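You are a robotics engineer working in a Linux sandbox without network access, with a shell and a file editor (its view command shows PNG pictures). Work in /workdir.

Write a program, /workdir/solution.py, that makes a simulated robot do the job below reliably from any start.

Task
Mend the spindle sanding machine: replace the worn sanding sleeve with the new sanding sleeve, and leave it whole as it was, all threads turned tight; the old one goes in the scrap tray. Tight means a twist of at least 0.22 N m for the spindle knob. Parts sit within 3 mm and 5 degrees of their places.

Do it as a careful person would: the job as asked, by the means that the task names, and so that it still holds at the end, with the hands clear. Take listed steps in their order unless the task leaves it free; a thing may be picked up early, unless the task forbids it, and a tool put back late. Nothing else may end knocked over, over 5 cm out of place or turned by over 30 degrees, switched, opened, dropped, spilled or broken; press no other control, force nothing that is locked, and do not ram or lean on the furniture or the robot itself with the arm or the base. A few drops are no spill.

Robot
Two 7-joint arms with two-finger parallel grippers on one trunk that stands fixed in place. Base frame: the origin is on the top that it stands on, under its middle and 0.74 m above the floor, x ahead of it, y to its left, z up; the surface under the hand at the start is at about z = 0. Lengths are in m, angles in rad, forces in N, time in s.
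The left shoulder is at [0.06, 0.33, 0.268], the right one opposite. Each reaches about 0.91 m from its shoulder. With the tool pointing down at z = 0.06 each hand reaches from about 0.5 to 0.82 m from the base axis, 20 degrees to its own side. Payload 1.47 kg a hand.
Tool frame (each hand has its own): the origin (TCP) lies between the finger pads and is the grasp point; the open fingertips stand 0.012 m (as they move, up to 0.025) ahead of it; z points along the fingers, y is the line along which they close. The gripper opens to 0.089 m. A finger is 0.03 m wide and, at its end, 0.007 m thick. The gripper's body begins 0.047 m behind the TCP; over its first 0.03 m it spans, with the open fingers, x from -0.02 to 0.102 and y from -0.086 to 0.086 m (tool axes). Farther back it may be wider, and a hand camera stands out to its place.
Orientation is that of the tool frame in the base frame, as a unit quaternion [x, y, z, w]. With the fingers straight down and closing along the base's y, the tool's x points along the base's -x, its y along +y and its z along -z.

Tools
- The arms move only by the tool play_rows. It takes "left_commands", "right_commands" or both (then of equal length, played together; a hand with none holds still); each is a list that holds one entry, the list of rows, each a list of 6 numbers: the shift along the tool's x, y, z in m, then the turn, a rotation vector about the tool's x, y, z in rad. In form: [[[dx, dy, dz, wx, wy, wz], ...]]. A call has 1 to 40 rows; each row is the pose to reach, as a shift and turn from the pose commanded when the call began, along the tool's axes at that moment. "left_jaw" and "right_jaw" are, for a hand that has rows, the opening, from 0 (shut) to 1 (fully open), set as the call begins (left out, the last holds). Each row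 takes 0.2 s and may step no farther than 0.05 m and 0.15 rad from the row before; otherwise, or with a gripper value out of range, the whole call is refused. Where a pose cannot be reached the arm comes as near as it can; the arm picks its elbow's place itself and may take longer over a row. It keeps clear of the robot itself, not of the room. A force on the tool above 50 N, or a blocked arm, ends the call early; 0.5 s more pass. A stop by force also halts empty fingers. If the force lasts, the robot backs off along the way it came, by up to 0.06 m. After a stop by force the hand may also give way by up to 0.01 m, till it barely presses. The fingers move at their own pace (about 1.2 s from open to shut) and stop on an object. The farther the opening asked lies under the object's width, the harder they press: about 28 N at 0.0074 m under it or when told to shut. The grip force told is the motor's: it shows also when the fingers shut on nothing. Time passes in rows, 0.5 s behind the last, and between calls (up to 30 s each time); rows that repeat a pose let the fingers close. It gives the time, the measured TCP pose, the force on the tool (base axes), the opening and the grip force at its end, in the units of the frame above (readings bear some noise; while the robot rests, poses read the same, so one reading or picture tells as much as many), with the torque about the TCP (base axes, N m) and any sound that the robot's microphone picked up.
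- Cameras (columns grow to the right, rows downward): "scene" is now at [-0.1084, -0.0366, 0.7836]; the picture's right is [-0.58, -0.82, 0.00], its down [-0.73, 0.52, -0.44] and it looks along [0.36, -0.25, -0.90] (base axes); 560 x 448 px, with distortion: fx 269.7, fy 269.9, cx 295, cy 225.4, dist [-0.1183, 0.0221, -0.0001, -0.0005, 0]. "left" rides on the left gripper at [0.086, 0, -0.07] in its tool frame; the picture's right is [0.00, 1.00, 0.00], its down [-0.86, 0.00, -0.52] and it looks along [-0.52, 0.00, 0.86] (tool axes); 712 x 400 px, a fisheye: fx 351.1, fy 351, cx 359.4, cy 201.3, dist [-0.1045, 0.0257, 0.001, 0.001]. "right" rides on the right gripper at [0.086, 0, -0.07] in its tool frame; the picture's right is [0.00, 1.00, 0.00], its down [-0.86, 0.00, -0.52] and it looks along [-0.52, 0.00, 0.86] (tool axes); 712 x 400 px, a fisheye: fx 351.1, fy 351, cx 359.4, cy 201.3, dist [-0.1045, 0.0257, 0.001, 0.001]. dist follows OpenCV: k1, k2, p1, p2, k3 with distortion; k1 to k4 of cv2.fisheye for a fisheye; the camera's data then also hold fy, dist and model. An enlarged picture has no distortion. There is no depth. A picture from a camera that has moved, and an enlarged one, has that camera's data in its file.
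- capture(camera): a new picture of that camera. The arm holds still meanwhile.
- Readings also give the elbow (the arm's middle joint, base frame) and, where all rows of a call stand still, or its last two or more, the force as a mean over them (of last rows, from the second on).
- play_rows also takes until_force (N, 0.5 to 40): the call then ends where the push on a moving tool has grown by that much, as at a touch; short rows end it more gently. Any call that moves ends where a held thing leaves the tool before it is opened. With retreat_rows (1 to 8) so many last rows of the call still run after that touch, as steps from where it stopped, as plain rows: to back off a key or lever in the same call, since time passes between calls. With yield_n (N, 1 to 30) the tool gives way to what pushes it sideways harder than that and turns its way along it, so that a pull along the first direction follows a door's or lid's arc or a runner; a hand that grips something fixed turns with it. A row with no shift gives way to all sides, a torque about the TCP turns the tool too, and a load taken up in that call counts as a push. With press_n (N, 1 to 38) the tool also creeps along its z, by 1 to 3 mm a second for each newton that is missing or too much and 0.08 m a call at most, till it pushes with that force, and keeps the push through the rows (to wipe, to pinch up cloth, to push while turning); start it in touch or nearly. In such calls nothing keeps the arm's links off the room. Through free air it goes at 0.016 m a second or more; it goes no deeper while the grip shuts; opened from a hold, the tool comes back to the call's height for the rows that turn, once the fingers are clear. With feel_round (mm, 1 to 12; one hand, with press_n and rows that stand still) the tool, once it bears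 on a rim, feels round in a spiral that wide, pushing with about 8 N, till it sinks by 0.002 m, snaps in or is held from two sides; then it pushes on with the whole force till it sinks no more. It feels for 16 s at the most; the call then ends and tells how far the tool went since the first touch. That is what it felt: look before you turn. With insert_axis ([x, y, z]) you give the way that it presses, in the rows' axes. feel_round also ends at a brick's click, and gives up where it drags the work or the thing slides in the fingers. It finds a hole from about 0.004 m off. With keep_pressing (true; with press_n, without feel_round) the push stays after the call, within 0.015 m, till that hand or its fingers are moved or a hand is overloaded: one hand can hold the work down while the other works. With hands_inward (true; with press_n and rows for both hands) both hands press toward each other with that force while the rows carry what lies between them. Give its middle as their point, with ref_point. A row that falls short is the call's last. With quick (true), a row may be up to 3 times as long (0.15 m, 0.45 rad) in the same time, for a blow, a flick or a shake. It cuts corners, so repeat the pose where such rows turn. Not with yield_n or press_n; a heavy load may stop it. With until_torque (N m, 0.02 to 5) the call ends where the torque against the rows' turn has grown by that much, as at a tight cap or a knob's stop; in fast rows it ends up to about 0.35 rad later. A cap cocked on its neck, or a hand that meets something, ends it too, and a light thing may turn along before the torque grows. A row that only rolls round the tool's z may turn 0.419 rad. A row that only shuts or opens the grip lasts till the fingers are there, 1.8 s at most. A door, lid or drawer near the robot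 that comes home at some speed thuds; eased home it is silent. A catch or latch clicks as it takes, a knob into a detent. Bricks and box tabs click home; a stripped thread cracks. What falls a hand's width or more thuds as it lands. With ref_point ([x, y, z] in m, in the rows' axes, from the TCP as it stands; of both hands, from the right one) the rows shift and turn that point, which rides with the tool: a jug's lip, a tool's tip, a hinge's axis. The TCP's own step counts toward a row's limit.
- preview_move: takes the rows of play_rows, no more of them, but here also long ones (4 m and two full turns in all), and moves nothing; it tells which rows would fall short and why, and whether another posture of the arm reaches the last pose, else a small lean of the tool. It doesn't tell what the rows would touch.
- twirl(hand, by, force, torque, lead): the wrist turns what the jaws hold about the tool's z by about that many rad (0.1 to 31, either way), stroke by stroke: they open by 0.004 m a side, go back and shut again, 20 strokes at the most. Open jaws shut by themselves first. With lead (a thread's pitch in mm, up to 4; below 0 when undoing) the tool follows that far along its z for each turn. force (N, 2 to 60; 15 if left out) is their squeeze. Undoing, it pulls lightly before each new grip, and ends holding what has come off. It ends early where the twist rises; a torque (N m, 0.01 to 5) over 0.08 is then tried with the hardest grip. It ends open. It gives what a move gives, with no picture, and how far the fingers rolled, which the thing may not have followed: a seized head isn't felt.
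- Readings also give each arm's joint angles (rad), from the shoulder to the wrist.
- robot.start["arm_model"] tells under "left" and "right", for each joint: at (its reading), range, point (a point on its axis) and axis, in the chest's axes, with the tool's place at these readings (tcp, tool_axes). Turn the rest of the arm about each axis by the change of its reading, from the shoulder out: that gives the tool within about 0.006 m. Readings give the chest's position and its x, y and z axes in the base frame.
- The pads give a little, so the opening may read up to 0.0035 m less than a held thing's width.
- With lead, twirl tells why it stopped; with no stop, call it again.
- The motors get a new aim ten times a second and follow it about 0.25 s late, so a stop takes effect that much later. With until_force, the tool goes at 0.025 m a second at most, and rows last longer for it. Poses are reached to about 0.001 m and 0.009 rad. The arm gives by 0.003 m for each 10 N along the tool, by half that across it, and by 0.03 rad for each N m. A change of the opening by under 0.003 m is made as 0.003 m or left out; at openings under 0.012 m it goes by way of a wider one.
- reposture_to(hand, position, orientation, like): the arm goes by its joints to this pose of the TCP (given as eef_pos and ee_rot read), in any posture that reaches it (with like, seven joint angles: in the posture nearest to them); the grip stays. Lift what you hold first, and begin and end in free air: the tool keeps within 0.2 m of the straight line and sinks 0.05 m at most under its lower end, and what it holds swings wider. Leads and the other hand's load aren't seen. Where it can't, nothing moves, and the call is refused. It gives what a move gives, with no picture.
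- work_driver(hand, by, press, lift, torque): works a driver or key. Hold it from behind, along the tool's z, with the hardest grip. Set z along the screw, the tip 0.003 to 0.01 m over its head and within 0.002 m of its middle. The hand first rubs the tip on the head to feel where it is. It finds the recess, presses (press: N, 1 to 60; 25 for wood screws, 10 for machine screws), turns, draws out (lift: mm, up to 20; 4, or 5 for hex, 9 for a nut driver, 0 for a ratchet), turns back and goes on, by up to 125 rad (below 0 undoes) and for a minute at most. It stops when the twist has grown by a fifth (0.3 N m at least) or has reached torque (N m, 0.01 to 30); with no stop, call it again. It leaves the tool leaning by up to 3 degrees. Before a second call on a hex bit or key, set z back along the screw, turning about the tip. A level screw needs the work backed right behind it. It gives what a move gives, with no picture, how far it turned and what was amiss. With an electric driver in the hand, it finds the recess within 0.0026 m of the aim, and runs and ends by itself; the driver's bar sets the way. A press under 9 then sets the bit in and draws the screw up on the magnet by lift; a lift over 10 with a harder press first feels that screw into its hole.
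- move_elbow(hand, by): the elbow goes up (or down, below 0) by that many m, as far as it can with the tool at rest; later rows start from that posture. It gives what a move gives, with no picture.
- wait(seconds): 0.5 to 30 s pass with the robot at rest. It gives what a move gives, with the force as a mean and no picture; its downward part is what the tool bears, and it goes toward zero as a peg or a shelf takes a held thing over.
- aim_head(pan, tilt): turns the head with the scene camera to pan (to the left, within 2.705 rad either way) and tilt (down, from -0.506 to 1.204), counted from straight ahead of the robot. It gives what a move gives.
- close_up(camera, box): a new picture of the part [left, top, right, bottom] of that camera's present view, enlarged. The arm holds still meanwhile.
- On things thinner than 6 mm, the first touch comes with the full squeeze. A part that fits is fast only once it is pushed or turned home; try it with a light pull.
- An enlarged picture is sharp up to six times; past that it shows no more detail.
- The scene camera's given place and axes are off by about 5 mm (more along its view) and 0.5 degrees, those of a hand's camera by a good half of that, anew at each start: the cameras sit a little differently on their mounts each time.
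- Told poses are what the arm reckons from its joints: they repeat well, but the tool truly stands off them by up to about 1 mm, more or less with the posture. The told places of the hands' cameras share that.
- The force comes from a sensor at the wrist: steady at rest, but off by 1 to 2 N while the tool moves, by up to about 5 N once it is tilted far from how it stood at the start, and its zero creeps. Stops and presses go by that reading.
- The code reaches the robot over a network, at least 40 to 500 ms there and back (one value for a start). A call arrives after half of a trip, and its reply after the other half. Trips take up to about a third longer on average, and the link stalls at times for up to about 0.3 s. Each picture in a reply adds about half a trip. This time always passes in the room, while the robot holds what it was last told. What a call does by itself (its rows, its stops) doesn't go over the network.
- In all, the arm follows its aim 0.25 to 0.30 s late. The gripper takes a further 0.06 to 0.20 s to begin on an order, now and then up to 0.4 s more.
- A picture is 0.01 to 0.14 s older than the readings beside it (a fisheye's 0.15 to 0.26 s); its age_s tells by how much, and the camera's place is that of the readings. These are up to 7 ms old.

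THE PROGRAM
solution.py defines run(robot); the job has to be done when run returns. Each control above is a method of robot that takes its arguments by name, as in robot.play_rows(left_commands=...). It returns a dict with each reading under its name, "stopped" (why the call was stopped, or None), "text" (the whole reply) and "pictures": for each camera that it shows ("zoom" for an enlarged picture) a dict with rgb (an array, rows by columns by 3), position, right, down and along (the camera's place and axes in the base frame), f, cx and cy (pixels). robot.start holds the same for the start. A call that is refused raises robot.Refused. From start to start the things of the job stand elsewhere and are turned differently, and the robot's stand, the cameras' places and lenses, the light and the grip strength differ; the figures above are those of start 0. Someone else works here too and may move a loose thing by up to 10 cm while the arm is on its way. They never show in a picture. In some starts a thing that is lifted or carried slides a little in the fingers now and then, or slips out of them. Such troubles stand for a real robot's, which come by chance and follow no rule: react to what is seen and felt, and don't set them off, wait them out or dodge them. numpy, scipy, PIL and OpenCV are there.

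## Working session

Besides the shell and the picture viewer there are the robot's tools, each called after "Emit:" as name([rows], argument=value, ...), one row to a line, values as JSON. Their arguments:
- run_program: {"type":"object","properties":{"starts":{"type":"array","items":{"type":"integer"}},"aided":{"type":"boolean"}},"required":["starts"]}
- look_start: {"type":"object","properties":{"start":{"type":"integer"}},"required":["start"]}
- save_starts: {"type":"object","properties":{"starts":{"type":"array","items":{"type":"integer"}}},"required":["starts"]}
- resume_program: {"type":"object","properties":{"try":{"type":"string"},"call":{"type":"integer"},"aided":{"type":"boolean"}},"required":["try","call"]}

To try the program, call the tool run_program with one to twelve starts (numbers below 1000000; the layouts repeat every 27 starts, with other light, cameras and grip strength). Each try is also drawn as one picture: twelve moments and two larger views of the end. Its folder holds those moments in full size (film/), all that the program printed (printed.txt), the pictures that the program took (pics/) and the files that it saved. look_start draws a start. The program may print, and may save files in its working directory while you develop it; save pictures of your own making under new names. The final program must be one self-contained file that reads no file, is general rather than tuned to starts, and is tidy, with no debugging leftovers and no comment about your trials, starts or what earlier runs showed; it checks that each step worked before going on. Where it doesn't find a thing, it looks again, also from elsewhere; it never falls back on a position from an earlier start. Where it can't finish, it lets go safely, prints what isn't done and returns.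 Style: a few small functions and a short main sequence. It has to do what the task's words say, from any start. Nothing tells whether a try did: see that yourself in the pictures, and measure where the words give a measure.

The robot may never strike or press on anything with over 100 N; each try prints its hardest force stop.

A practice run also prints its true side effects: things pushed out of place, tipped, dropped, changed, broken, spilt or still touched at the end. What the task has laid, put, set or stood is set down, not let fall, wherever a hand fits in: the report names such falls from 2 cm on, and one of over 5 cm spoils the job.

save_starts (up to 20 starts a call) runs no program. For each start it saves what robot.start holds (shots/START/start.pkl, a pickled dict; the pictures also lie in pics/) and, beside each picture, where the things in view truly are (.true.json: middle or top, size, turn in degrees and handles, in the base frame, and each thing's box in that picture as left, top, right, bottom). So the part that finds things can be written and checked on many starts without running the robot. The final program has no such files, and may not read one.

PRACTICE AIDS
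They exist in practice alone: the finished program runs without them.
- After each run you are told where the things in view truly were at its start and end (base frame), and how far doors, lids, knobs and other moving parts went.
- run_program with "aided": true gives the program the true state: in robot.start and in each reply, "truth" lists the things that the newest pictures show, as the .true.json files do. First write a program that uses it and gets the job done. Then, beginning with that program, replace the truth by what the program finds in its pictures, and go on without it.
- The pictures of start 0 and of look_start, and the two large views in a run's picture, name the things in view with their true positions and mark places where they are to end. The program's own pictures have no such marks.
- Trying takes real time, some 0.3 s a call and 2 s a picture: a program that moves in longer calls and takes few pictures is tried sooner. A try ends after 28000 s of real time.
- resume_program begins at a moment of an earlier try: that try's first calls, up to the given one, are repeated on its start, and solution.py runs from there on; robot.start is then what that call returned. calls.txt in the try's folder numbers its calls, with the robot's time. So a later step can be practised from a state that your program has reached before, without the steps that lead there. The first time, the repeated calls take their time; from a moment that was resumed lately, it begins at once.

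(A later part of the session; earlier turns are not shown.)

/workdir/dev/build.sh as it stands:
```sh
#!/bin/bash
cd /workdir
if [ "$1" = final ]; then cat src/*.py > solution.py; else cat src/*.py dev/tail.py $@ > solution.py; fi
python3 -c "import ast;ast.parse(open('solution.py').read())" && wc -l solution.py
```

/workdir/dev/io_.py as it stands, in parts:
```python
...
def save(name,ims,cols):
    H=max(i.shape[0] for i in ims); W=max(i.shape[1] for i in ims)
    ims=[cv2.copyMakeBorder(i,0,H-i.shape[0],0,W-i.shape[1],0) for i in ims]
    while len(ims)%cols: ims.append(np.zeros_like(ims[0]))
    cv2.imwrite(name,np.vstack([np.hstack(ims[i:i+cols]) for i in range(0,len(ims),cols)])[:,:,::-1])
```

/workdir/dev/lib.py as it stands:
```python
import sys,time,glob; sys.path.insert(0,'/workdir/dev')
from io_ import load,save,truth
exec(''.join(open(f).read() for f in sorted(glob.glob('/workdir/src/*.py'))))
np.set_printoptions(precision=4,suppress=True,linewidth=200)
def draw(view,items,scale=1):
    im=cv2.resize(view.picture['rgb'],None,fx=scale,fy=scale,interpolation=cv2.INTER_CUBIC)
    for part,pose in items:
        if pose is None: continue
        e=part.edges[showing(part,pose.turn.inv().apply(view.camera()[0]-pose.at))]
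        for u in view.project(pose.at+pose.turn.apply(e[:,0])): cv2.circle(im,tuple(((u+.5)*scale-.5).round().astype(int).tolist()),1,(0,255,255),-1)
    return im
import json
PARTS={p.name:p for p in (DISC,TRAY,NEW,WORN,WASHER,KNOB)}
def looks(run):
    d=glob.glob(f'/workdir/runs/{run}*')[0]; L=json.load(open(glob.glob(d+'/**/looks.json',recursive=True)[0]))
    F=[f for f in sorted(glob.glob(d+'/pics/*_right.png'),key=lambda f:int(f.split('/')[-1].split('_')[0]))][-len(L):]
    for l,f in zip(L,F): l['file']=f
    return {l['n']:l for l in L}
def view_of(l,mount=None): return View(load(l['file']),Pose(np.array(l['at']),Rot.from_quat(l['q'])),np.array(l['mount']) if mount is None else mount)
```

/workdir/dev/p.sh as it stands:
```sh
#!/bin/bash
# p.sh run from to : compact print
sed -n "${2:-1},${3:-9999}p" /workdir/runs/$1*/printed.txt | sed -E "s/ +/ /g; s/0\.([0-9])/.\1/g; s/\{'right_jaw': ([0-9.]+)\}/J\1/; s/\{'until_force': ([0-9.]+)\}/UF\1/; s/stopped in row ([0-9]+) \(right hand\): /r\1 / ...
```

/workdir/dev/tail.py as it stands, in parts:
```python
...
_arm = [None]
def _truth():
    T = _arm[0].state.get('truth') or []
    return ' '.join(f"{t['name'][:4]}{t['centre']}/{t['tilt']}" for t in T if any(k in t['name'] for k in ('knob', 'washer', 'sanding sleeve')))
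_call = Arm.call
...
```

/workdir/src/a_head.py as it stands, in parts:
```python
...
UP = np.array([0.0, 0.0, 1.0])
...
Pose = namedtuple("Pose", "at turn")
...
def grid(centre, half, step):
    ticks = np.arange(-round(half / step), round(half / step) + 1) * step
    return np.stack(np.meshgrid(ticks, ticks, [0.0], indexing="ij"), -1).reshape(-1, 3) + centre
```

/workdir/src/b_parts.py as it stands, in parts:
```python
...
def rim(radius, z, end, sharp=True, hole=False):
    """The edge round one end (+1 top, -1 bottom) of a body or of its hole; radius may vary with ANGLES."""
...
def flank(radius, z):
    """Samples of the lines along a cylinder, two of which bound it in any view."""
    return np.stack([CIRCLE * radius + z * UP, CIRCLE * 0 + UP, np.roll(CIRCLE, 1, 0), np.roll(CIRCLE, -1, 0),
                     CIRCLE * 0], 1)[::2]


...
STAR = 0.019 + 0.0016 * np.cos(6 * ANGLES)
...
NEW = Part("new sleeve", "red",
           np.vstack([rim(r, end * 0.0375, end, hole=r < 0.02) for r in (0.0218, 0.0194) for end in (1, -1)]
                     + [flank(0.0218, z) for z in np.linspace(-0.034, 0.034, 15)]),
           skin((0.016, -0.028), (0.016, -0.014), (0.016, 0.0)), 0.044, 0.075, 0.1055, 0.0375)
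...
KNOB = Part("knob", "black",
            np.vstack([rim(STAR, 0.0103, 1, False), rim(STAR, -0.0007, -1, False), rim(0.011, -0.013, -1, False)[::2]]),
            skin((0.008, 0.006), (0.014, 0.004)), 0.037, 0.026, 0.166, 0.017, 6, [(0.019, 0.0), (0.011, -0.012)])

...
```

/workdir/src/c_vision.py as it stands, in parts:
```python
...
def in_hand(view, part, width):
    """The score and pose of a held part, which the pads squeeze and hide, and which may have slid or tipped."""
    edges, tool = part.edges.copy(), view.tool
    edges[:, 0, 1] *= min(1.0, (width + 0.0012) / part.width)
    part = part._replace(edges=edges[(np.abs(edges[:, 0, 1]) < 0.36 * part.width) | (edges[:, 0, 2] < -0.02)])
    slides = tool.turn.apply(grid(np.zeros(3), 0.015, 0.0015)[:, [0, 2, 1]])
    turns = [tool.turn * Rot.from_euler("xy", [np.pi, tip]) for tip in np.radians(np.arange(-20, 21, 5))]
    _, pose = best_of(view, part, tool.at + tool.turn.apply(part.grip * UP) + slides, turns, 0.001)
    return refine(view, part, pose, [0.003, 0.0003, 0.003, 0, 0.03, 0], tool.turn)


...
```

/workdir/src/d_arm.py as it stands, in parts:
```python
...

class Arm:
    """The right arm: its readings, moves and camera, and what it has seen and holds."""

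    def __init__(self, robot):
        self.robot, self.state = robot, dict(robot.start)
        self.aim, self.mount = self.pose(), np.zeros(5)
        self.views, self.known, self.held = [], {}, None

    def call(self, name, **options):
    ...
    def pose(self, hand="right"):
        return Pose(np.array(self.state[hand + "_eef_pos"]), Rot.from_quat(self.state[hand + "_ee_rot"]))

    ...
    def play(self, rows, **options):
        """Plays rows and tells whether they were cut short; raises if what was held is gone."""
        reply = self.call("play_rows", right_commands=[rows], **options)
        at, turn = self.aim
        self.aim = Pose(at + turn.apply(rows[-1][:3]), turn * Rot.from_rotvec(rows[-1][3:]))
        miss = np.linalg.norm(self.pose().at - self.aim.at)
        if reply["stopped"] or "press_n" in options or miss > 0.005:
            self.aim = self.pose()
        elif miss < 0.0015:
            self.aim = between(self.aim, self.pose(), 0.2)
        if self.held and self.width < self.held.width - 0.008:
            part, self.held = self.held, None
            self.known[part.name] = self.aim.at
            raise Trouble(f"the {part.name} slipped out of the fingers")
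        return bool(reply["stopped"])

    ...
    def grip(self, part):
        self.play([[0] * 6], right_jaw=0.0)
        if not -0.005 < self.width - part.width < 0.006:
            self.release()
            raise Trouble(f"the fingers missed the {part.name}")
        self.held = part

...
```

Emit:
resume_program(try="018_start1", call=158, aided=true)

```text
start 1: the program ran to its end; ended at 417 s after 31 calls; force stops 0; side effects: sleeve new is still touched; picture: runs/023_start1/film.png
truly, at the start (base frame, m): new sanding sleeve middle [0.198, 0.099, 0.038], turned 176.0 degrees; drum washer middle [0.24, -0.195, 0.149], turned -90.0 degrees; spindle knob middle [0.24, -0.195, 0.166], turned -90.0 degrees; worn sanding sleeve middle [0.24, -0.195, 0.106], turned -90.0 degrees; sleeve tray top [0.225, -0.525, 0.004], turned -88.0 degrees; sander leaflet middle [0.498, -0.185, 0.133], turned -89.0 degrees; spindle sanding machine middle [0.241, -0.195, 0.085], turned -90.0 degrees
truly, at the end (base frame, m): new sanding sleeve middle [0.238, -0.196, 0.236], turned 142.0 degrees; drum washer middle [0.4, -0.471, 0.005], turned -149.0 degrees; spindle knob middle [0.283, 0.031, 0.013], turned 29.0 degrees; worn sanding sleeve middle [0.225, -0.525, 0.042], turned -177.0 degrees; sleeve tray top [0.225, -0.525, 0.004], turned -88.0 degrees; spindle sanding machine middle [0.24, -0.196, 0.085], turned -90.0 degrees; sander leaflet middle [0.498, -0.185, 0.133], turned -89.0 degrees; scrap tray middle [0.225, -0.525, 0.015], turned -88.0 degrees
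'until_force': 15} t=367.2 p=[ 0.2348 -0.1983  0.1412] yaw=0.654 z=[0.008 0.009] F=[4.8, 1.7, 2.7] T=0.01 w=0.0415 g=10.8  
new [0.238, -0.196, 0.114]/1
  #18 play26 {'until_force': 20} t=373.4 p=[ 0.2332 -0.1996  0.2602] yaw=0.654 z=[0.001 0.004] F=[0.6, -0.3, -0.2] T=0.02 w=0.0415 g=10.8  
new [0.237, -0.196, 0.232]/2
-- offset 0.0009 -0.0012
  #19 capture new [0.237, -0.196, 0.232]/2 drum[0.4, -0.471, 0.005]/0 spin[0.283, 0.031, 0.013]/0 worn[0.225, -0.525, 0.042]/0
 * measure machine 0.62 [ 0.2346 -0.1988  0.068 ] rv=[0. 0. 0.]  (0.0s)
  #20 play5  t=376.1 p=[ 0.2351 -0.2003  0.2222] yaw=0.645 z=[ 0.005 -0.003] F=[0.4, -0.2, -0.3] T=0.01 w=0.0415 g=10.2  
  #21 play18 {'until_force': 15} t=380.8 p=[ 0.2353 -0.1991  0.191 ] yaw=0.647 z=[-0.005  0.003] F=[-2.8, 2.4, 1.7] T=0.03 w=0.0413 g=10.5  
new [0.239, -0.196, 0.164]/1
  #22 play14 {'until_force': 15} t=384.6 p=[ 0.2348 -0.1992  0.1672] yaw=0.647 z=[0.003 0.003] F=[-3.5, 3.2, 4.0] T=0.02 w=0.0413 g=10.6  
new [0.238, -0.196, 0.141]/1
  #23 play14 {'until_force': 15} t=388.4 p=[ 0.2346 -0.1993  0.1404] yaw=0.645 z=[0.001 0.003] F=[-3.2, 4.0, 2.4] T=0.03 w=0.0413 g=10.2  
new [0.238, -0.196, 0.114]/0
  #24 play26 {'until_force': 20} t=394.7 p=[ 0.2354 -0.2004  0.2599] yaw=0.645 z=[ 0.001 -0.002] F=[0.3, -0.1, -0.5] T=0.02 w=0.0413 g=10.3  
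new [0.239, -0.197, 0.233]/0
-- offset 0.0016 0.0012
  #25 capture new [0.239, -0.197, 0.233]/0 drum[0.4, -0.471, 0.005]/0 spin[0.283, 0.031, 0.013]/0 worn[0.225, -0.525, 0.042]/0
 * measure machine 0.61 [ 0.2345 -0.1991  0.068 ] rv=[0. 0. 0.]  (0.0s)
  #26 play5  t=397.5 p=[ 0.2359 -0.1982  0.2213] yaw=0.645 z=[ 0.001 -0.002] F=[0.4, -0.3, -0.3] T=0.01 w=0.0413 g=10.4  
  #27 play17 {'until_force': 15} t=401.9 p=[ 0.2359 -0.1983  0.1897] yaw=0.645 z=[ 0.001 -0.002] F=[0.2, -0.6, -0.2] T=0.02 w=0.0413 g=10.1  
new [0.24, -0.195, 0.164]/3 
  #28 play14 {'until_force': 15} t=405.7 p=[ 0.2365 -0.1979  0.1647] yaw=0.645 z=[ 0.003 -0.001] F=[0.5, 0.1, -0.5] T=0.02 w=0.0415 g=10.5  
new [0.239, -0.196, 0.141]/1
  #29 play14 {'until_force': 15} t=409.6 p=[ 0.2361 -0.1978  0.1392] yaw=0.645 z=[ 0.003 -0.001] F=[0.3, -0.1, -0.2] T=0.01 w=0.0415 g=10.9  
new [0.238, -0.196, 0.115]/1
  #30 play26 {'until_force': 20} t=415.8 p=[ 0.2358 -0.1982  0.2601] yaw=0.645 z=[ 0.001 -0.002] F=[0.4, -0.2, -0.6] T=0.01 w=0.0415 g=11.0  
new [0.238, -0.196, 0.236]/0
  #31 capture new [0.238, -0.196, 0.236]/0 drum[0.4, -0.471, 0.005]/0 spin[0.283, 0.031, 0.013]/0 worn[0.225, -0.525, 0.042]/0
```

```bash
cd /workdir; W=170 dev/p.sh 023 1 32
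```

```text
 #1 wait0 {'seconds': .5} t=32.5 p=[.1978 .0989 .0749] yaw=1.257 z=[0. 0.] F=[.3, -.1, .1] T=.01 w=.066 
 #2 play1 J.43 t=322.9 p=[.1977 .0991 .0751] yaw=1.261 z=[0. 0.] F=[.3, -.1, .5] T=.01 w=.0415 
 #3 wait0 {'seconds': 1.0} t=324.9 p=[.1978 .0991 .0751] yaw=1.261 z=[0. 0.] F=[.5, -.2, .3] T=.01 w=.0415 
 #4 play6 t=327.1 p=[.1978 .0989 .2597] yaw=1.261 z=[0. 0.] F=[.4, -.4, -.2] T=.02 w=.0415 
 #5 play9 t=329.9 p=[ .2394 -.1953 .2598] yaw=.654 z=[.001 .003] F=[.4, .0, .0] T=.01 w=.0415 
 #6 capture new [.239, -.195, .223]/0 drum[.4, -.471, .005]/0 spin[.283, .031, .013]/0 worn[.225, -.525, .042]/0
-- offset 0 0
 #7 capture new [.239, -.195, .223]/0 drum[.4, -.471, .005]/0 spin[.283, .031, .013]/0 worn[.225, -.525, .042]/0
 * measure machine .61 [ .2352 -.1984 .068 ] rv=[0. 0. 0.] (.0s)
 #8 play5 t=333.3 p=[ .2361 -.1984 .2225] yaw=.654 z=[.003 .003] F=[.5, -.2, -.2] T=.01 w=.0415 
 #9 play18 UF15 t=338.0 p=[ .2373 -.1969 .1961] yaw=.645 z=[.002 .001] F=[-.1, 1.2, 1.1] T=.01 w=.042 
new [.236, -.198, .165]/6
 #10 play17 UF15 t=342.4 p=[ .2371 -.1966 .1654] yaw=.645 z=[.015 .007] F=[7.0, 4.2, 7.7] T=.02 w=.0415 
new [.238, -.196, .139]/2
 #11 play14 UF15 t=346.2 p=[ .237 -.1968 .1373] yaw=.645 z=[.009 .009] F=[5.0, 5.5, 3.5] T=.02 w=.0413 
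new [.238, -.196, .111]/0
 #12 play26 UF20 t=352.4 p=[ .2341 -.1993 .2539] yaw=.645 z=[-.003 -.003] F=[.5, -.3, -.1] T=.01 w=.0415 
new [.237, -.197, .227]/2
-- offset -.0012 -.0009
 #13 capture new [.237, -.197, .226]/2 drum[.4, -.471, .005]/0 spin[.283, .031, .013]/0 worn[.225, -.525, .042]/0
 * measure machine .62 [ .2346 -.1987 .068 ] rv=[0. 0. 0.] (.0s)
 #14 play5 t=355.1 p=[ .2334 -.2001 .2217] yaw=.654 z=[.001 .004] F=[.4, -.5, -.2] T=.02 w=.0415 
 #15 play17 UF15 t=359.6 p=[ .2338 -.1995 .1906] yaw=.654 z=[.003 .01 ] F=[1.7, 2.3, .7] T=.02 w=.0415 
new [.237, -.197, .163]/3
 #16 play14 UF15 t=363.4 p=[ .2343 -.1987 .1683] yaw=.654 z=[.008 .007] F=[4.1, 1.3, 4.9] T=.01 w=.0415 
new [.238, -.196, .141]/2
 #17 play14 UF15 t=367.2 p=[ .2348 -.1983 .1412] yaw=.654 z=[.008 .009] F=[4.8, 1.7, 2.7] T=.01 w=.0415 
new [.238, -.196, .114]/1
 #18 play26 UF20 t=373.4 p=[ .2332 -.1996 .2602] yaw=.654 z=[.001 .004] F=[.6, -.3, -.2] T=.02 w=.0415 
new [.237, -.196, .232]/2
-- offset .0009 -.0012
 #19 capture new [.237, -.196, .232]/2 drum[.4, -.471, .005]/0 spin[.283, .031, .013]/0 worn[.225, -.525, .042]/0
```

```bash
cd /workdir; cat > dev/t11.py <<'E'
exec(open('dev/lib.py').read())
L=looks('018'); ims=[]
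for n,l in L.items():
    if l['held']=='knob' or n in (15,19,22): print(n,l['held'],l['file'][-14:],l['width'])
# knob seen from the side: overlay
for n in (95,99):
    l=L[n]; v=view_of(l); tool=v.tool
    p=Pose(tool.at+tool.turn.apply((KNOB.grip-0.0002)*UP),tool.turn*Rot.from_euler('x',np.pi))
    v.picture['rgb']=(255*(v.picture['rgb']/255)**0.5).astype(np.uint8)
    ims.append(draw(v,[(KNOB,p)],5)[1060:1760,1450:2150])
save('dev/v.png',ims,2)
E
python3 dev/t11.py; python3 dev/t8.py
```

```text
15 None /019_right.png 0.0888
95 knob /121_right.png 0.0364
99 knob /126_right.png 0.0364
95 knob 0.50 [ 5.3348 -0.0754 -5.1195] -3.7 true [-0.2181  0.5239 -0.0021]
99 knob 0.59 [ 4.8072 -0.2411 -4.1575] -0.4 true [ 0.3941 -0.2028 -0.3984]
116 washer 0.80 [ 0.0191 -0.0834 -0.1784] 0.0 true [-0.0225 -0.2284 -0.3989]
118 washer 0.80 [ 0.0129 -0.0819 -0.1902] 0.1 true [-0.2237 -0.4133 -0.2993]
122 washer 0.88 [-0.3711 -0.0642  0.2024] 0.4 true [-0.3316 -0.1527 -0.6001]
139 worn sleeve 0.74 [-3.9425 -0.0429  3.2898] 0.9 true [ 0.4058 -0.4364  0.7006]
143 worn sleeve 0.76 [-1.494  -0.1094  2.0171] -0.4 true [-0.5442  0.0703  0.5987]
162 new sleeve 0.74 [ 1.2856 -0.2459 -2.2942] 0.4 true [ 0.1535 -0.9162 -0.5996]
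     shape [-1.0779 -0.2487  0.4214 -1.0277  1.143  -0.3516  0.5781]
164 new sleeve 0.73 [ 1.2834 -0.2575 -2.3073] 0.4 true [-0.4705  0.2415 -0.3992]
     shape [-1.0411 -0.2381  0.427  -1.0731  1.0495 -0.3573  0.548 ]
169 new sleeve 0.75 [ 1.1217 -0.4211 -2.1558] 0.6 true [-0.1115  0.0632 -0.499 ]
     shape [-1.0667 -0.3984  0.5031 -1.1526  0.9018 -0.6404  0.666 ]
```

View /workdir/dev/v.png

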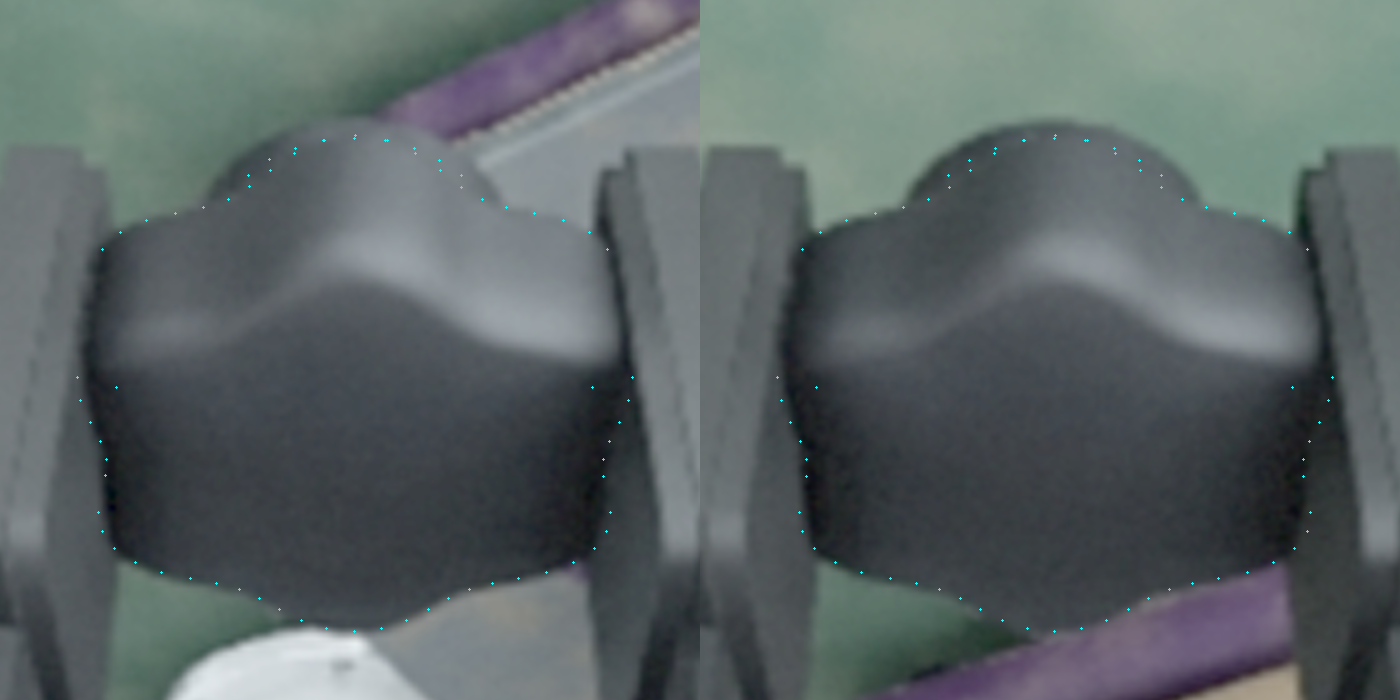

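```bash
cd /workdir; cat > dev/t12.py <<'E'
exec(open('dev/lib.py').read())
L=looks('018')
def rep(tag,part,ns):
    out=[]
    for n in ns:
        l=L[n]; v=view_of(l); s,p=in_hand(v,part,l['width']); inv=v.tool.turn.inv()
        d=(inv.apply(p.at-v.tool.at)-part.grip*UP)*1e3
        out.append(f"{s:.2f} x{d[0]:.1f} z{d[2]:.1f} t{np.degrees(inv.apply(p.turn.apply(UP))[0]):.1f}")
    print(tag,' | '.join(out))
for r in (0.012,0.0125,0.013,0.0135):
  for z in (-0.013,-0.012):
    K=KNOB._replace(edges=np.vstack([rim(STAR, 0.0103, 1, False), rim(STAR, -0.0007, -1, False), rim(r, z, -1, False)[::2]]),blocks=[(0.019,0.0),(r,-0.012)])
    rep(f'knob {r} {z}',K,(95,99))
for ro,ri in ((0.0218,0.0194),(0.022,0.0194),(0.022,0.0198),(0.0222,0.0198)):
  for sharp in (True,False):
    S=NEW._replace(edges=np.vstack([rim(ro, end * 0.0375, end, sharp) for end in (1, -1)]+[rim(ri, end * 0.0375, end, hole=True) for end in (1, -1)] + [flank(ro, z) for z in np.linspace(-0.034, 0.034, 15)]))
    rep(f'sleeve {ro} {ri} {sharp}',S,(162,169)); rep('      worn',S._replace(colour='tan'),(139,143))
E
python3 dev/t12.py
```

```text
knob 0.012 -0.013 0.44 x2.5 z-2.4 t-0.1 | 0.57 x2.1 z-1.7 t3.0
knob 0.012 -0.012 0.47 x4.2 z-3.7 t-0.4 | 0.59 x3.8 z-3.3 t0.4
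knob 0.0125 -0.013 0.46 x10.2 z-9.4 t-7.5 | 0.56 x1.1 z-0.8 t4.3
knob 0.0125 -0.012 0.44 x2.9 z-2.7 t0.2 | 0.58 x2.5 z-2.1 t1.8
knob 0.013 -0.013 0.48 x-0.0 z0.1 t4.0 | 0.54 x-0.0 z0.2 t5.9
knob 0.013 -0.012 0.46 x1.7 z-1.8 t0.1 | 0.56 x1.1 z-0.8 t4.2
knob 0.0135 -0.013 0.44 x9.4 z-9.1 t-9.0 | 0.58 x-1.0 z1.1 t8.7
knob 0.0135 -0.012 0.46 x10.8 z-10.3 t-9.9 | 0.54 x-0.1 z0.2 t5.9
sleeve 0.0218 0.0194 True 0.74 x1.3 z-2.3 t0.4 | 0.75 x1.1 z-2.2 t0.6
      worn 0.74 x-3.9 z3.3 t0.9 | 0.76 x-1.5 z2.0 t-0.4
sleeve 0.0218 0.0194 False 0.76 x1.4 z-2.3 t0.4 | 0.75 x1.3 z-2.3 t0.8
      worn 0.76 x-3.8 z3.2 t1.0 | 0.80 x-1.5 z2.1 t-0.4
sleeve 0.022 0.0194 True 0.73 x0.9 z-2.0 t0.4 | 0.71 x0.9 z-2.0 t0.7
      worn 0.74 x-4.2 z3.5 t1.0 | 0.70 x-2.3 z2.5 t-0.2
sleeve 0.022 0.0194 False 0.73 x1.1 z-2.1 t0.6 | 0.72 x1.0 z-2.2 t0.9
      worn 0.77 x-4.2 z3.4 t1.1 | 0.73 x-1.7 z2.1 t-0.3
sleeve 0.022 0.0198 True 0.76 x0.5 z-1.5 t0.0 | 0.76 x0.4 z-1.4 t0.3
      worn 0.73 x-4.9 z4.3 t0.5 | 0.73 x-2.9 z3.4 t-0.8
sleeve 0.022 0.0198 False 0.78 x0.5 z-1.4 t-0.0 | 0.79 x0.3 z-1.3 t0.3
      worn 0.77 x-4.9 z4.3 t0.5 | 0.76 x-2.8 z3.3 t-0.7
sleeve 0.0222 0.0198 True 0.75 x0.2 z-1.2 t0.1 | 0.74 x0.1 z-1.2 t0.4
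      worn 0.74 x-5.1 z4.4 t0.6 | 0.75 x-2.9 z3.3 t-0.7
sleeve 0.0222 0.0198 False 0.77 x0.2 z-1.2 t0.1 | 0.76 x0.1 z-1.2 t0.4
      worn 0.76 x-5.0 z4.4 t0.6 | 0.79 x-2.9 z3.4 t-0.8
```

```bash
cd /workdir; python3 - <<'E'
import re
def sub(f,a,b):
    s=open(f).read(); assert s.count(a)==1,(f,a,s.count(a)); open(f,'w').write(s.replace(a,b))
sub('src/b_parts.py','''np.vstack([rim(r, end * 0.0375, end, hole=r < 0.02) for r in (0.0218, 0.0194) for end in (1, -1)]
                     + [flank(0.0218, z) for z in np.linspace(-0.034, 0.034, 15)]),''','''np.vstack([rim(r, end * 0.0375, end, r < 0.02, r < 0.02) for r in (0.022, 0.0198) for end in (1, -1)]
                     + [flank(0.022, z) for z in np.linspace(-0.034, 0.034, 15)]),''')
sub('src/b_parts.py','rim(0.011, -0.013, -1, False)','rim(0.013, -0.0125, -1, False)')
sub('src/b_parts.py','(0.011, -0.012)]','(0.013, -0.012)]')
sub('src/c_vision.py','slides = tool.turn.apply(grid(np.zeros(3), 0.015, 0.0015)[:, [0, 2, 1]])','slides = tool.turn.apply(np.arange(-0.009, 0.015, 0.001)[:, None] * UP)')
sub('src/c_vision.py','[0.003, 0.0003, 0.003, 0, 0.03, 0]','[0.0001, 0.0003, 0.003, 0, 0.03, 0]')
sub('src/d_arm.py','''        self.play([[0] * 6], right_jaw=0.0)
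''','''        self.play([[0] * 6], right_jaw=squeeze(part) / 0.089)
''')
sub('src/d_arm.py','self.width < self.held.width - 0.008:','self.width < max(self.held.width - 0.008, squeeze(self.held) + 0.001):')
sub('src/d_arm.py','''class Arm:''','''def squeeze(part):
    """The opening asked for to hold a part; the new sleeve stays round enough only in a light grip."""
    return 0.038 if part is NEW else 0.0


class Arm:''')
sub('dev/tail.py','''    return ' '.join(f"{t['name'][:4]}{t['centre']}/{t['tilt']}" for t in T if any(k in t['name'] for k in ('knob', 'washer', 'sanding sleeve')))''',
'''    arm = _arm[0]; held = ''
    for t in T:
        if arm.held and arm.held.name.split()[0] in t['name']:
            p = arm.pose(); held = f"HELD {(p.turn.inv().apply(t['centre'] - p.at) * 1e3 - [0, 0, arm.held.grip * 1e3]).round(1)}/{t['tilt']} "
    return held + ' '.join(f"{t['name'][:4]}{t['centre']}/{t['tilt']}" for t in T if any(k in t['name'] for k in ('knob', 'washer', 'sanding sleeve')))''')
E
dev/build.sh
```

```text
776 solution.py
```

Emit:
run_program(starts=[1,2,4,5], aided=true)

```text
start 1: the program ran to its end; ended at 638 s after 320 calls; force stops 0; side effects: spindle sander is still touched; picture: runs/024_start1/film.png
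truly, at the start (base frame, m): new sanding sleeve middle [0.198, 0.099, 0.038], turned 176.0 degrees; drum washer middle [0.24, -0.195, 0.149], turned -90.0 degrees; spindle knob middle [0.24, -0.195, 0.166], turned -90.0 degrees; worn sanding sleeve middle [0.24, -0.195, 0.106], turned -90.0 degrees; sleeve tray top [0.225, -0.525, 0.004], turned -88.0 degrees; sander leaflet middle [0.498, -0.185, 0.133], turned -89.0 degrees; spindle sanding machine middle [0.241, -0.195, 0.085], turned -90.0 degrees
truly, at the end (base frame, m): new sanding sleeve middle [0.237, -0.196, 0.106], turned 141.0 degrees; drum washer middle [0.237, -0.196, 0.148], turned -90.0 degrees; spindle knob middle [0.237, -0.196, 0.166], turned -114.0 degrees; worn sanding sleeve middle [0.225, -0.526, 0.042], turned -177.0 degrees; sleeve tray top [0.225, -0.525, 0.004], turned -88.0 degrees; spindle sanding machine middle [0.239, -0.196, 0.085], turned -90.0 degrees; sander leaflet middle [0.498, -0.185, 0.133], turned -89.0 degrees; scrap tray middle [0.225, -0.525, 0.015], turned -88.0 degrees
it0 {'seconds': 0.5} t=615.5 p=[ 0.2377 -0.1958  0.1828] yaw=0.664 z=[0. 0.] F=[0.7, -2.1, -0.3] T=0.51 w=0.0367 g=27.7  
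  #306 wait0 {'seconds': 0.5} t=617.0 p=[ 0.2377 -0.1958  0.1827] yaw=0.664 z=[0. 0.] F=[0.4, -1.7, -0.3] T=-0.04 w=0.0367 g=27.7  
   -> 0.26999999999999996
  #307 play1  t=618.2 p=[ 0.2377 -0.1956  0.1827] yaw=0.622 z=[0. 0.] F=[0.8, -2.0, 0.0] T=1.09 w=0.0367 g=28.0  
== twist  t=618.2
  #308 wait0 {'seconds': 0.5} t=619.7 p=[ 0.2377 -0.1957  0.1826] yaw=0.603 z=[0.002 0.001] F=[0.6, -0.8, -0.2] T=0.4 w=0.0367 g=27.9  
  #309 wait0 {'seconds': 0.5} t=621.1 p=[ 0.2377 -0.1957  0.1826] yaw=0.601 z=[0.002 0.001] F=[1.3, -1.0, -0.4] T=0.69 w=0.0367 g=27.8  
  #310 wait0 {'seconds': 0.5} t=622.6 p=[ 0.2377 -0.1957  0.1826] yaw=0.601 z=[0. 0.] F=[0.8, -0.7, -0.2] T=0.76 w=0.0367 g=28.5  
  #311 wait0 {'seconds': 0.5} t=624.0 p=[ 0.2377 -0.1957  0.1826] yaw=0.601 z=[0. 0.] F=[1.3, -0.5, 0.1] T=0.96 w=0.0367 g=27.7  
  #312 wait0 {'seconds': 0.5} t=625.5 p=[ 0.2376 -0.1957  0.1826] yaw=0.601 z=[ 0.001 -0.002] F=[1.0, -2.2, -0.2] T=0.23 w=0.0367 g=28.7  
  #313 wait0 {'seconds': 0.5} t=627.1 p=[ 0.2376 -0.1957  0.1825] yaw=0.599 z=[ 0.001 -0.002] F=[1.1, -2.2, -0.4] T=0.22 w=0.0367 g=28.1  
   -> 0.5433333333333333
  #314 play1 {'right_jaw': 0.66} t=628.9 p=[ 0.2376 -0.1957  0.1825] yaw=0.580 z=[0. 0.] F=[0.4, -0.4, -0.3] T=0.0 w=0.0588 g=0.0  
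  #315 play4  t=630.7 p=[ 0.2372 -0.1958  0.3001] yaw=0.580 z=[ 0.001 -0.002] F=[0.5, -0.5, -0.3] T=-0.02 w=0.0588 g=0.0  
  #316 play2  t=632.2 p=[ 0.2391 -0.1958  0.3001] yaw=0.633 z=[ 0.001 -0.002] F=[0.6, -0.6, -0.4] T=0.0 w=0.0588 g=0.1  
  #317 capture new [0.237, -0.196, 0.106]/0 drum[0.237, -0.196, 0.148]/0 spin[0.237, -0.196, 0.166]/0 worn[0.225, -0.526, 0.042]/0
 * search machine 0.62 [ 0.24  -0.195  0.068] rv=[0. 0. 0.]  (0.0s)
 * measure machine 0.65 [ 0.2377 -0.1958  0.068 ] rv=[0. 0. 0.]  (0.0s)
  #318 play4  t=634.8 p=[ 0.2378 -0.1959  0.2195] yaw=0.633 z=[-0.001  0.004] F=[0.4, -0.3, -0.3] T=0.0 w=0.0588 g=0.1  
  #319 capture new [0.237, -0.196, 0.106]/0 drum[0.237, -0.196, 0.148]/0 spin[0.237, -0.196, 0.166]/0 worn[0.225, -0.526, 0.042]/0
 * measure machine 0.66 [ 0.2376 -0.1957  0.068 ] rv=[0. 0. 0.]  (0.0s)
 * on_spindle knob 0.76 [ 0.2376 -0.1957  0.1659] rv=[ 0.   0.  35.6]  (0.0s)
  #320 play4  t=637.4 p=[ 0.2372 -0.1961  0.3001] yaw=0.632 z=[-0.001  0.004] F=[0.5, -0.3, -0.2] T=0.01 w=0.0588 g=0.0  
The new sleeve is fitted, the knob is tight and the worn sleeve is in the tray.

start 2: the program ran to its end; ended at 524 s after 304 calls; force stops 0; side effects: none; picture: runs/024_start2/film.png
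truly, at the start (base frame, m): new sanding sleeve middle [0.169, -0.014, 0.038], turned 48.0 degrees; drum washer middle [0.29, -0.195, 0.149], turned -90.0 degrees; spindle knob middle [0.29, -0.195, 0.166], turned -90.0 degrees; worn sanding sleeve middle [0.29, -0.195, 0.106], turned -90.0 degrees; sleeve tray top [0.275, -0.525, 0.004], turned -88.0 degrees; sander leaflet middle [0.548, -0.122, 0.133], turned -82.0 degrees; scrap tray middle [0.275, -0.525, 0.015], turned -88.0 degrees; spindle sanding machine middle [0.291, -0.195, 0.085], turned -90.0 degrees; mallet core block middle [0.398, 0.282, 0.01], turned -96.0 degrees
truly, at the end (base frame, m): new sanding sleeve middle [0.29, -0.197, 0.106], turned 8.0 degrees; drum washer middle [0.29, -0.198, 0.148], turned -91.0 degrees; spindle knob middle [0.29, -0.197, 0.166], turned 47.0 degrees; worn sanding sleeve middle [0.276, -0.541, 0.042], turned -165.0 degrees; sleeve tray top [0.275, -0.525, 0.004], turned -88.0 degrees; spindle sanding machine middle [0.292, -0.197, 0.085], turned -90.0 degrees; sander leaflet middle [0.548, -0.122, 0.133], turned -82.0 degrees; scrap tray middle [0.275, -0.525, 0.015], turned -88.0 degrees
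41] yaw=0.342 z=[-0.004  0.001] F=[-2.0, 0.7, 0.1] T=0.19 w=0.0364 g=27.9  
  #290 wait0 {'seconds': 0.5} t=508.2 p=[ 0.2896 -0.1971  0.1841] yaw=0.342 z=[-0.004  0.001] F=[-1.8, 0.4, -0.4] T=0.27 w=0.0364 g=27.8  
   -> 0.26666666666666666
  #291 play1  t=509.2 p=[ 0.2895 -0.1971  0.1841] yaw=0.295 z=[-0.002  0.002] F=[1.3, -0.8, -0.2] T=0.9 w=0.0367 g=27.8  
== twist  t=509.2
  #292 wait0 {'seconds': 0.5} t=510.4 p=[ 0.2895 -0.1971  0.1841] yaw=0.283 z=[-0.001  0.004] F=[-0.3, -0.4, 0.1] T=0.7 w=0.0367 g=27.9  
  #293 wait0 {'seconds': 0.5} t=511.6 p=[ 0.2895 -0.1971  0.184 ] yaw=0.281 z=[-0.002  0.002] F=[0.4, -1.2, -0.4] T=0.48 w=0.0367 g=28.0  
  #294 wait0 {'seconds': 0.5} t=512.8 p=[ 0.2895 -0.1971  0.184 ] yaw=0.279 z=[-0.002  0.002] F=[0.7, -1.1, -0.4] T=0.06 w=0.0367 g=27.8  
  #295 wait0 {'seconds': 0.5} t=514.0 p=[ 0.2895 -0.1971  0.184 ] yaw=0.279 z=[-0.002  0.002] F=[-0.7, -0.5, 0.4] T=0.48 w=0.0367 g=28.4  
  #296 wait0 {'seconds': 0.5} t=515.2 p=[ 0.2895 -0.1971  0.184 ] yaw=0.277 z=[-0.002  0.002] F=[-0.6, -0.6, 0.5] T=0.61 w=0.0367 g=28.1  
  #297 wait0 {'seconds': 0.5} t=516.4 p=[ 0.2895 -0.1971  0.184 ] yaw=0.277 z=[-0.002  0.002] F=[1.9, -0.4, -0.2] T=0.58 w=0.0367 g=28.0  
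   -> 0.48500000000000004
  #298 play1 {'right_jaw': 0.66} t=517.8 p=[ 0.2895 -0.1971  0.184 ] yaw=0.269 z=[-0.002  0.002] F=[0.1, -0.7, -0.2] T=-0.01 w=0.0588 g=0.0  
  #299 play4  t=519.4 p=[ 0.2891 -0.1978  0.2998] yaw=0.269 z=[-0.002  0.002] F=[0.1, -0.8, -0.6] T=-0.01 w=0.0588 g=0.0  
  #300 play3  t=520.7 p=[ 0.2878 -0.1965  0.2997] yaw=0.524 z=[ 0.001 -0.002] F=[0.2, -0.7, -0.3] T=-0.01 w=0.0588 g=0.0  
  #301 capture new [0.29, -0.197, 0.106]/0 drum[0.29, -0.198, 0.148]/0 spin[0.29, -0.197, 0.166]/0 worn[0.276, -0.541, 0.042]/0
 * search machine 0.61 [ 0.29  -0.195  0.068] rv=[0. 0. 0.]  (0.0s)
 * measure machine 0.65 [ 0.289  -0.1978  0.068 ] rv=[0. 0. 0.]  (0.0s)
  #302 play3  t=522.5 p=[ 0.289  -0.1981  0.2195] yaw=0.522 z=[-0.001 -0.002] F=[0.2, -0.4, -0.1] T=-0.01 w=0.0588 g=0.0  
  #303 capture new [0.29, -0.197, 0.106]/0 drum[0.29, -0.198, 0.148]/0 spin[0.29, -0.197, 0.166]/0 worn[0.276, -0.541, 0.042]/0
 * measure machine 0.68 [ 0.2894 -0.1975  0.068 ] rv=[0. 0. 0.]  (0.0s)
 * on_spindle knob 0.74 [ 0.2895 -0.1971  0.1659] rv=[ 0.   0.  17.1]  (0.0s)
  #304 play4  t=524.4 p=[ 0.2889 -0.1976  0.3003] yaw=0.522 z=[ 0.001 -0.002] F=[0.1, -0.7, -0.2] T=-0.01 w=0.0588 g=0.0  
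The new sleeve is fitted, the knob is tight and the worn sleeve is in the tray.

start 4: the program ran to its end; ended at 516 s after 318 calls; force stops 0; side effects: none; picture: runs/024_start4/film.png
truly, at the start (base frame, m): new sanding sleeve middle [0.098, -0.057, 0.038], turned -150.0 degrees; drum washer middle [0.29, -0.195, 0.149], turned -90.0 degrees; spindle knob middle [0.29, -0.195, 0.166], turned -90.0 degrees; worn sanding sleeve middle [0.29, -0.195, 0.106], turned -90.0 degrees; sleeve tray top [0.275, -0.525, 0.004], turned -88.0 degrees; spindle sanding machine middle [0.291, -0.195, 0.085], turned -90.0 degrees; sander leaflet middle [0.521, -0.156, 0.133], turned -92.0 degrees; scrap tray middle [0.275, -0.525, 0.015], turned -88.0 degrees
truly, at the end (base frame, m): new sanding sleeve middle [0.288, -0.201, 0.106], turned 152.0 degrees; drum washer middle [0.288, -0.201, 0.148], turned -97.0 degrees; spindle knob middle [0.288, -0.201, 0.166], turned 56.0 degrees; worn sanding sleeve middle [0.276, -0.525, 0.042], turned -163.0 degrees; sleeve tray top [0.275, -0.525, 0.004], turned -88.0 degrees; spindle sanding machine middle [0.289, -0.201, 0.085], turned -97.0 degrees; sander leaflet middle [0.521, -0.156, 0.133], turned -92.0 degrees; scrap tray middle [0.275, -0.525, 0.015], turned -88.0 degrees
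.2898 -0.1999  0.1839] yaw=0.503 z=[ 0.003 -0.003] F=[1.0, -1.3, 0.0] T=0.41 w=0.0367 g=27.8  
  #304 wait0 {'seconds': 0.5} t=501.1 p=[ 0.2898 -0.1999  0.1839] yaw=0.503 z=[ 0.003 -0.003] F=[0.5, -1.2, 0.1] T=-0.02 w=0.0367 g=27.5  
   -> 0.34
  #305 play1  t=502.0 p=[ 0.2896 -0.1997  0.1838] yaw=0.452 z=[ 0.002 -0.002] F=[1.4, -0.5, -0.2] T=1.0 w=0.0367 g=27.9  
== twist  t=502.0
  #306 wait0 {'seconds': 0.5} t=503.1 p=[ 0.2896 -0.1999  0.1838] yaw=0.438 z=[ 0.002 -0.002] F=[0.0, -2.0, 0.0] T=0.14 w=0.0367 g=27.8  
  #307 wait0 {'seconds': 0.5} t=504.3 p=[ 0.2896 -0.1999  0.1837] yaw=0.436 z=[ 0.003 -0.003] F=[-0.2, -1.9, -0.1] T=0.03 w=0.0367 g=28.2  
  #308 wait0 {'seconds': 0.5} t=505.4 p=[ 0.2896 -0.1999  0.1837] yaw=0.436 z=[ 0.003 -0.003] F=[0.5, -1.2, 0.3] T=0.8 w=0.0367 g=27.5  
  #309 wait0 {'seconds': 0.5} t=506.6 p=[ 0.2896 -0.1999  0.1837] yaw=0.436 z=[ 0.003 -0.003] F=[1.0, -1.5, -0.1] T=0.79 w=0.0367 g=27.3  
  #310 wait0 {'seconds': 0.5} t=507.7 p=[ 0.2895 -0.1999  0.1836] yaw=0.436 z=[ 0.003 -0.003] F=[0.9, -1.9, -0.1] T=0.03 w=0.0367 g=28.0  
  #311 wait0 {'seconds': 0.5} t=508.9 p=[ 0.2895 -0.2     0.1836] yaw=0.436 z=[ 0.003 -0.003] F=[0.3, -1.3, 0.4] T=0.76 w=0.0367 g=27.9  
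   -> 0.42500000000000004
  #312 play1 {'right_jaw': 0.66} t=510.2 p=[ 0.2898 -0.1997  0.1839] yaw=0.425 z=[ 0.001 -0.004] F=[0.7, 0.3, -0.1] T=-0.01 w=0.0587 g=0.1  
  #313 play4  t=511.6 p=[ 0.2899 -0.1998  0.2996] yaw=0.425 z=[ 0.002 -0.002] F=[0.4, 0.1, -0.2] T=-0.02 w=0.0587 g=0.0  
  #314 play2  t=512.7 p=[ 0.2881 -0.1958  0.2998] yaw=0.520 z=[ 0.003 -0.003] F=[0.3, 0.1, -0.3] T=-0.01 w=0.0587 g=0.1  
  #315 capture new [0.288, -0.201, 0.106]/0 drum[0.288, -0.201, 0.148]/0 spin[0.288, -0.201, 0.166]/0 worn[0.276, -0.525, 0.042]/0
 * search machine 0.60 [ 0.29  -0.2    0.068] rv=[0. 0. 0.]  (0.0s)
 * measure machine 0.63 [ 0.2874 -0.2006  0.068 ] rv=[0. 0. 0.]  (0.0s)
  #316 play4  t=514.5 p=[ 0.2872 -0.201   0.2196] yaw=0.520 z=[-0.001  0.002] F=[0.4, 0.4, -0.1] T=-0.01 w=0.0587 g=0.1  
  #317 capture new [0.288, -0.201, 0.106]/0 drum[0.288, -0.201, 0.148]/0 spin[0.288, -0.201, 0.166]/0 worn[0.276, -0.525, 0.042]/0
 * measure machine 0.68 [ 0.2877 -0.2008  0.068 ] rv=[0. 0. 0.]  (0.0s)
 * on_spindle knob 0.76 [ 0.2878 -0.2007  0.1658] rv=[ 0.   0.  25.6]  (0.0s)
  #318 play4  t=516.2 p=[ 0.2871 -0.2003  0.2999] yaw=0.520 z=[0.001 0.002] F=[0.3, 0.2, 0.0] T=-0.02 w=0.0587 g=0.0  
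The new sleeve is fitted, the knob is tight and the worn sleeve is in the tray.

start 5: the program ran to its end; ended at 317 s after 172 calls; force stops 0; side effects: none; picture: runs/024_start5/film.png
truly, at the start (base frame, m): new sanding sleeve middle [0.183, 0.021, 0.038], turned -135.0 degrees; drum washer middle [0.24, -0.195, 0.149], turned -90.0 degrees; spindle knob middle [0.24, -0.195, 0.166], turned -90.0 degrees; worn sanding sleeve middle [0.24, -0.195, 0.106], turned -90.0 degrees; sleeve tray top [0.225, -0.525, 0.004], turned -88.0 degrees; sander leaflet middle [0.504, -0.252, 0.133], turned -83.0 degrees; spindle sanding machine middle [0.241, -0.195, 0.085], turned -90.0 degrees
truly, at the end (base frame, m): new sanding sleeve middle [0.24, -0.196, 0.106], turned -169.0 degrees; drum washer middle [0.261, 0.119, 0.005], turned -64.0 degrees; spindle knob middle [0.325, 0.035, 0.013], turned 24.0 degrees; worn sanding sleeve middle [0.226, -0.526, 0.042], turned 176.0 degrees; sleeve tray top [0.225, -0.525, 0.004], turned -88.0 degrees; spindle sanding machine middle [0.241, -0.196, 0.085], turned -90.0 degrees; sander leaflet middle [0.504, -0.252, 0.133], turned -83.0 degrees; scrap tray middle [0.225, -0.525, 0.015], turned -88.0 degrees
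g=15.6  
  #161 capture HELD [-0.6  0.4  0.2]/0 new [0.241, -0.195, 0.222]/0 drum[0.261, 0.119, 0.005]/0 spin[0.325, 0.035, 0.013]/0 worn[0.226, -0.526, 0.042]/0
 * search machine 0.65 [ 0.24  -0.195  0.068] rv=[0. 0. 0.]  (0.1s)
 * measure machine 0.65 [ 0.2401 -0.195   0.068 ] rv=[0. 0. 0.]  (0.0s)
  #162 play2  t=297.1 p=[ 0.2399 -0.1951  0.2641] yaw=0.645 z=[-0.001  0.002] F=[0.5, -0.8, -1.0] T=-0.03 w=0.0422 g=16.0  
  #163 capture HELD [-0.5  0.9  0.6]/0 new [0.24, -0.196, 0.226]/0 drum[0.261, 0.119, 0.005]/0 spin[0.325, 0.035, 0.013]/0 worn[0.226, -0.526, 0.042]/0
 * measure machine 0.64 [ 0.2395 -0.1951  0.068 ] rv=[0. 0. 0.]  (0.0s)
 * in_hand new sleeve 0.80 [ 0.2401 -0.195   0.2266] rv=[ 0.2 -0.2 37. ]  rel=[ 0.1652  0.107  -0.0099] tip=[-0.2173 -0.    ] (0.0s)
  #164 play10 {'until_force': 8} t=300.5 p=[ 0.2394 -0.195   0.2217] yaw=0.645 z=[-0.001  0.002] F=[0.6, -0.9, -0.9] T=-0.01 w=0.0422 g=16.1  
  #165 play40 {'until_force': 10} t=309.1 p=[ 0.2397 -0.195   0.1433] yaw=0.645 z=[0. 0.] F=[0.2, -1.0, 0.0] T=-0.01 w=0.0432 g=18.4 STOP stopped in row 39 (right hand): the force on the tool changed by as much as was asked; the commanded pose now lies on the row's li 
  #166 play1 {'right_jaw': 0.74} t=310.6 p=[ 0.2397 -0.195   0.1433] yaw=0.645 z=[-0.001  0.002] F=[0.5, -0.7, -0.7] T=-0.02 w=0.0657 g=0.0  
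  #167 play5  t=312.4 p=[ 0.2391 -0.1957  0.2999] yaw=0.645 z=[-0.001  0.002] F=[0.3, -0.4, -0.7] T=-0.02 w=0.0657 g=0.1  
  #168 play2  t=313.6 p=[ 0.2403 -0.1955  0.3001] yaw=0.645 z=[-0.001  0.002] F=[0.4, -0.3, -0.8] T=-0.02 w=0.0657 g=0.1  
  #169 capture new [0.24, -0.196, 0.106]/0 drum[0.261, 0.119, 0.005]/0 spin[0.325, 0.035, 0.013]/0 worn[0.226, -0.526, 0.042]/0
 * search machine 0.67 [ 0.24  -0.195  0.068] rv=[0. 0. 0.]  (0.0s)
 * measure machine 0.65 [ 0.2398 -0.1949  0.068 ] rv=[0. 0. 0.]  (0.0s)
  #170 play4  t=315.9 p=[ 0.2397 -0.1948  0.2202] yaw=0.645 z=[-0.001  0.002] F=[0.1, -0.6, -0.8] T=-0.01 w=0.0657 g=0.1  
  #171 capture new [0.24, -0.196, 0.106]/0 drum[0.261, 0.119, 0.005]/0 spin[0.325, 0.035, 0.013]/0 worn[0.226, -0.526, 0.042]/0
 * measure machine 0.66 [ 0.2399 -0.195   0.068 ] rv=[0. 0. 0.]  (0.0s)
 * on_spindle new sleeve 0.52 [ 0.2393 -0.1953  0.103 ] rv=[0. 0. 0.]  (0.0s)
Stopped: the new sleeve does not sit right. Not done: fitting the new sleeve, fitting the washer, tightening the knob.
  #172 capture new [0.24, -0.196, 0.106]/0 drum[0.261, 0.119, 0.005]/0 spin[0.325, 0.035, 0.013]/0 worn[0.226, -0.526, 0.042]/0
```

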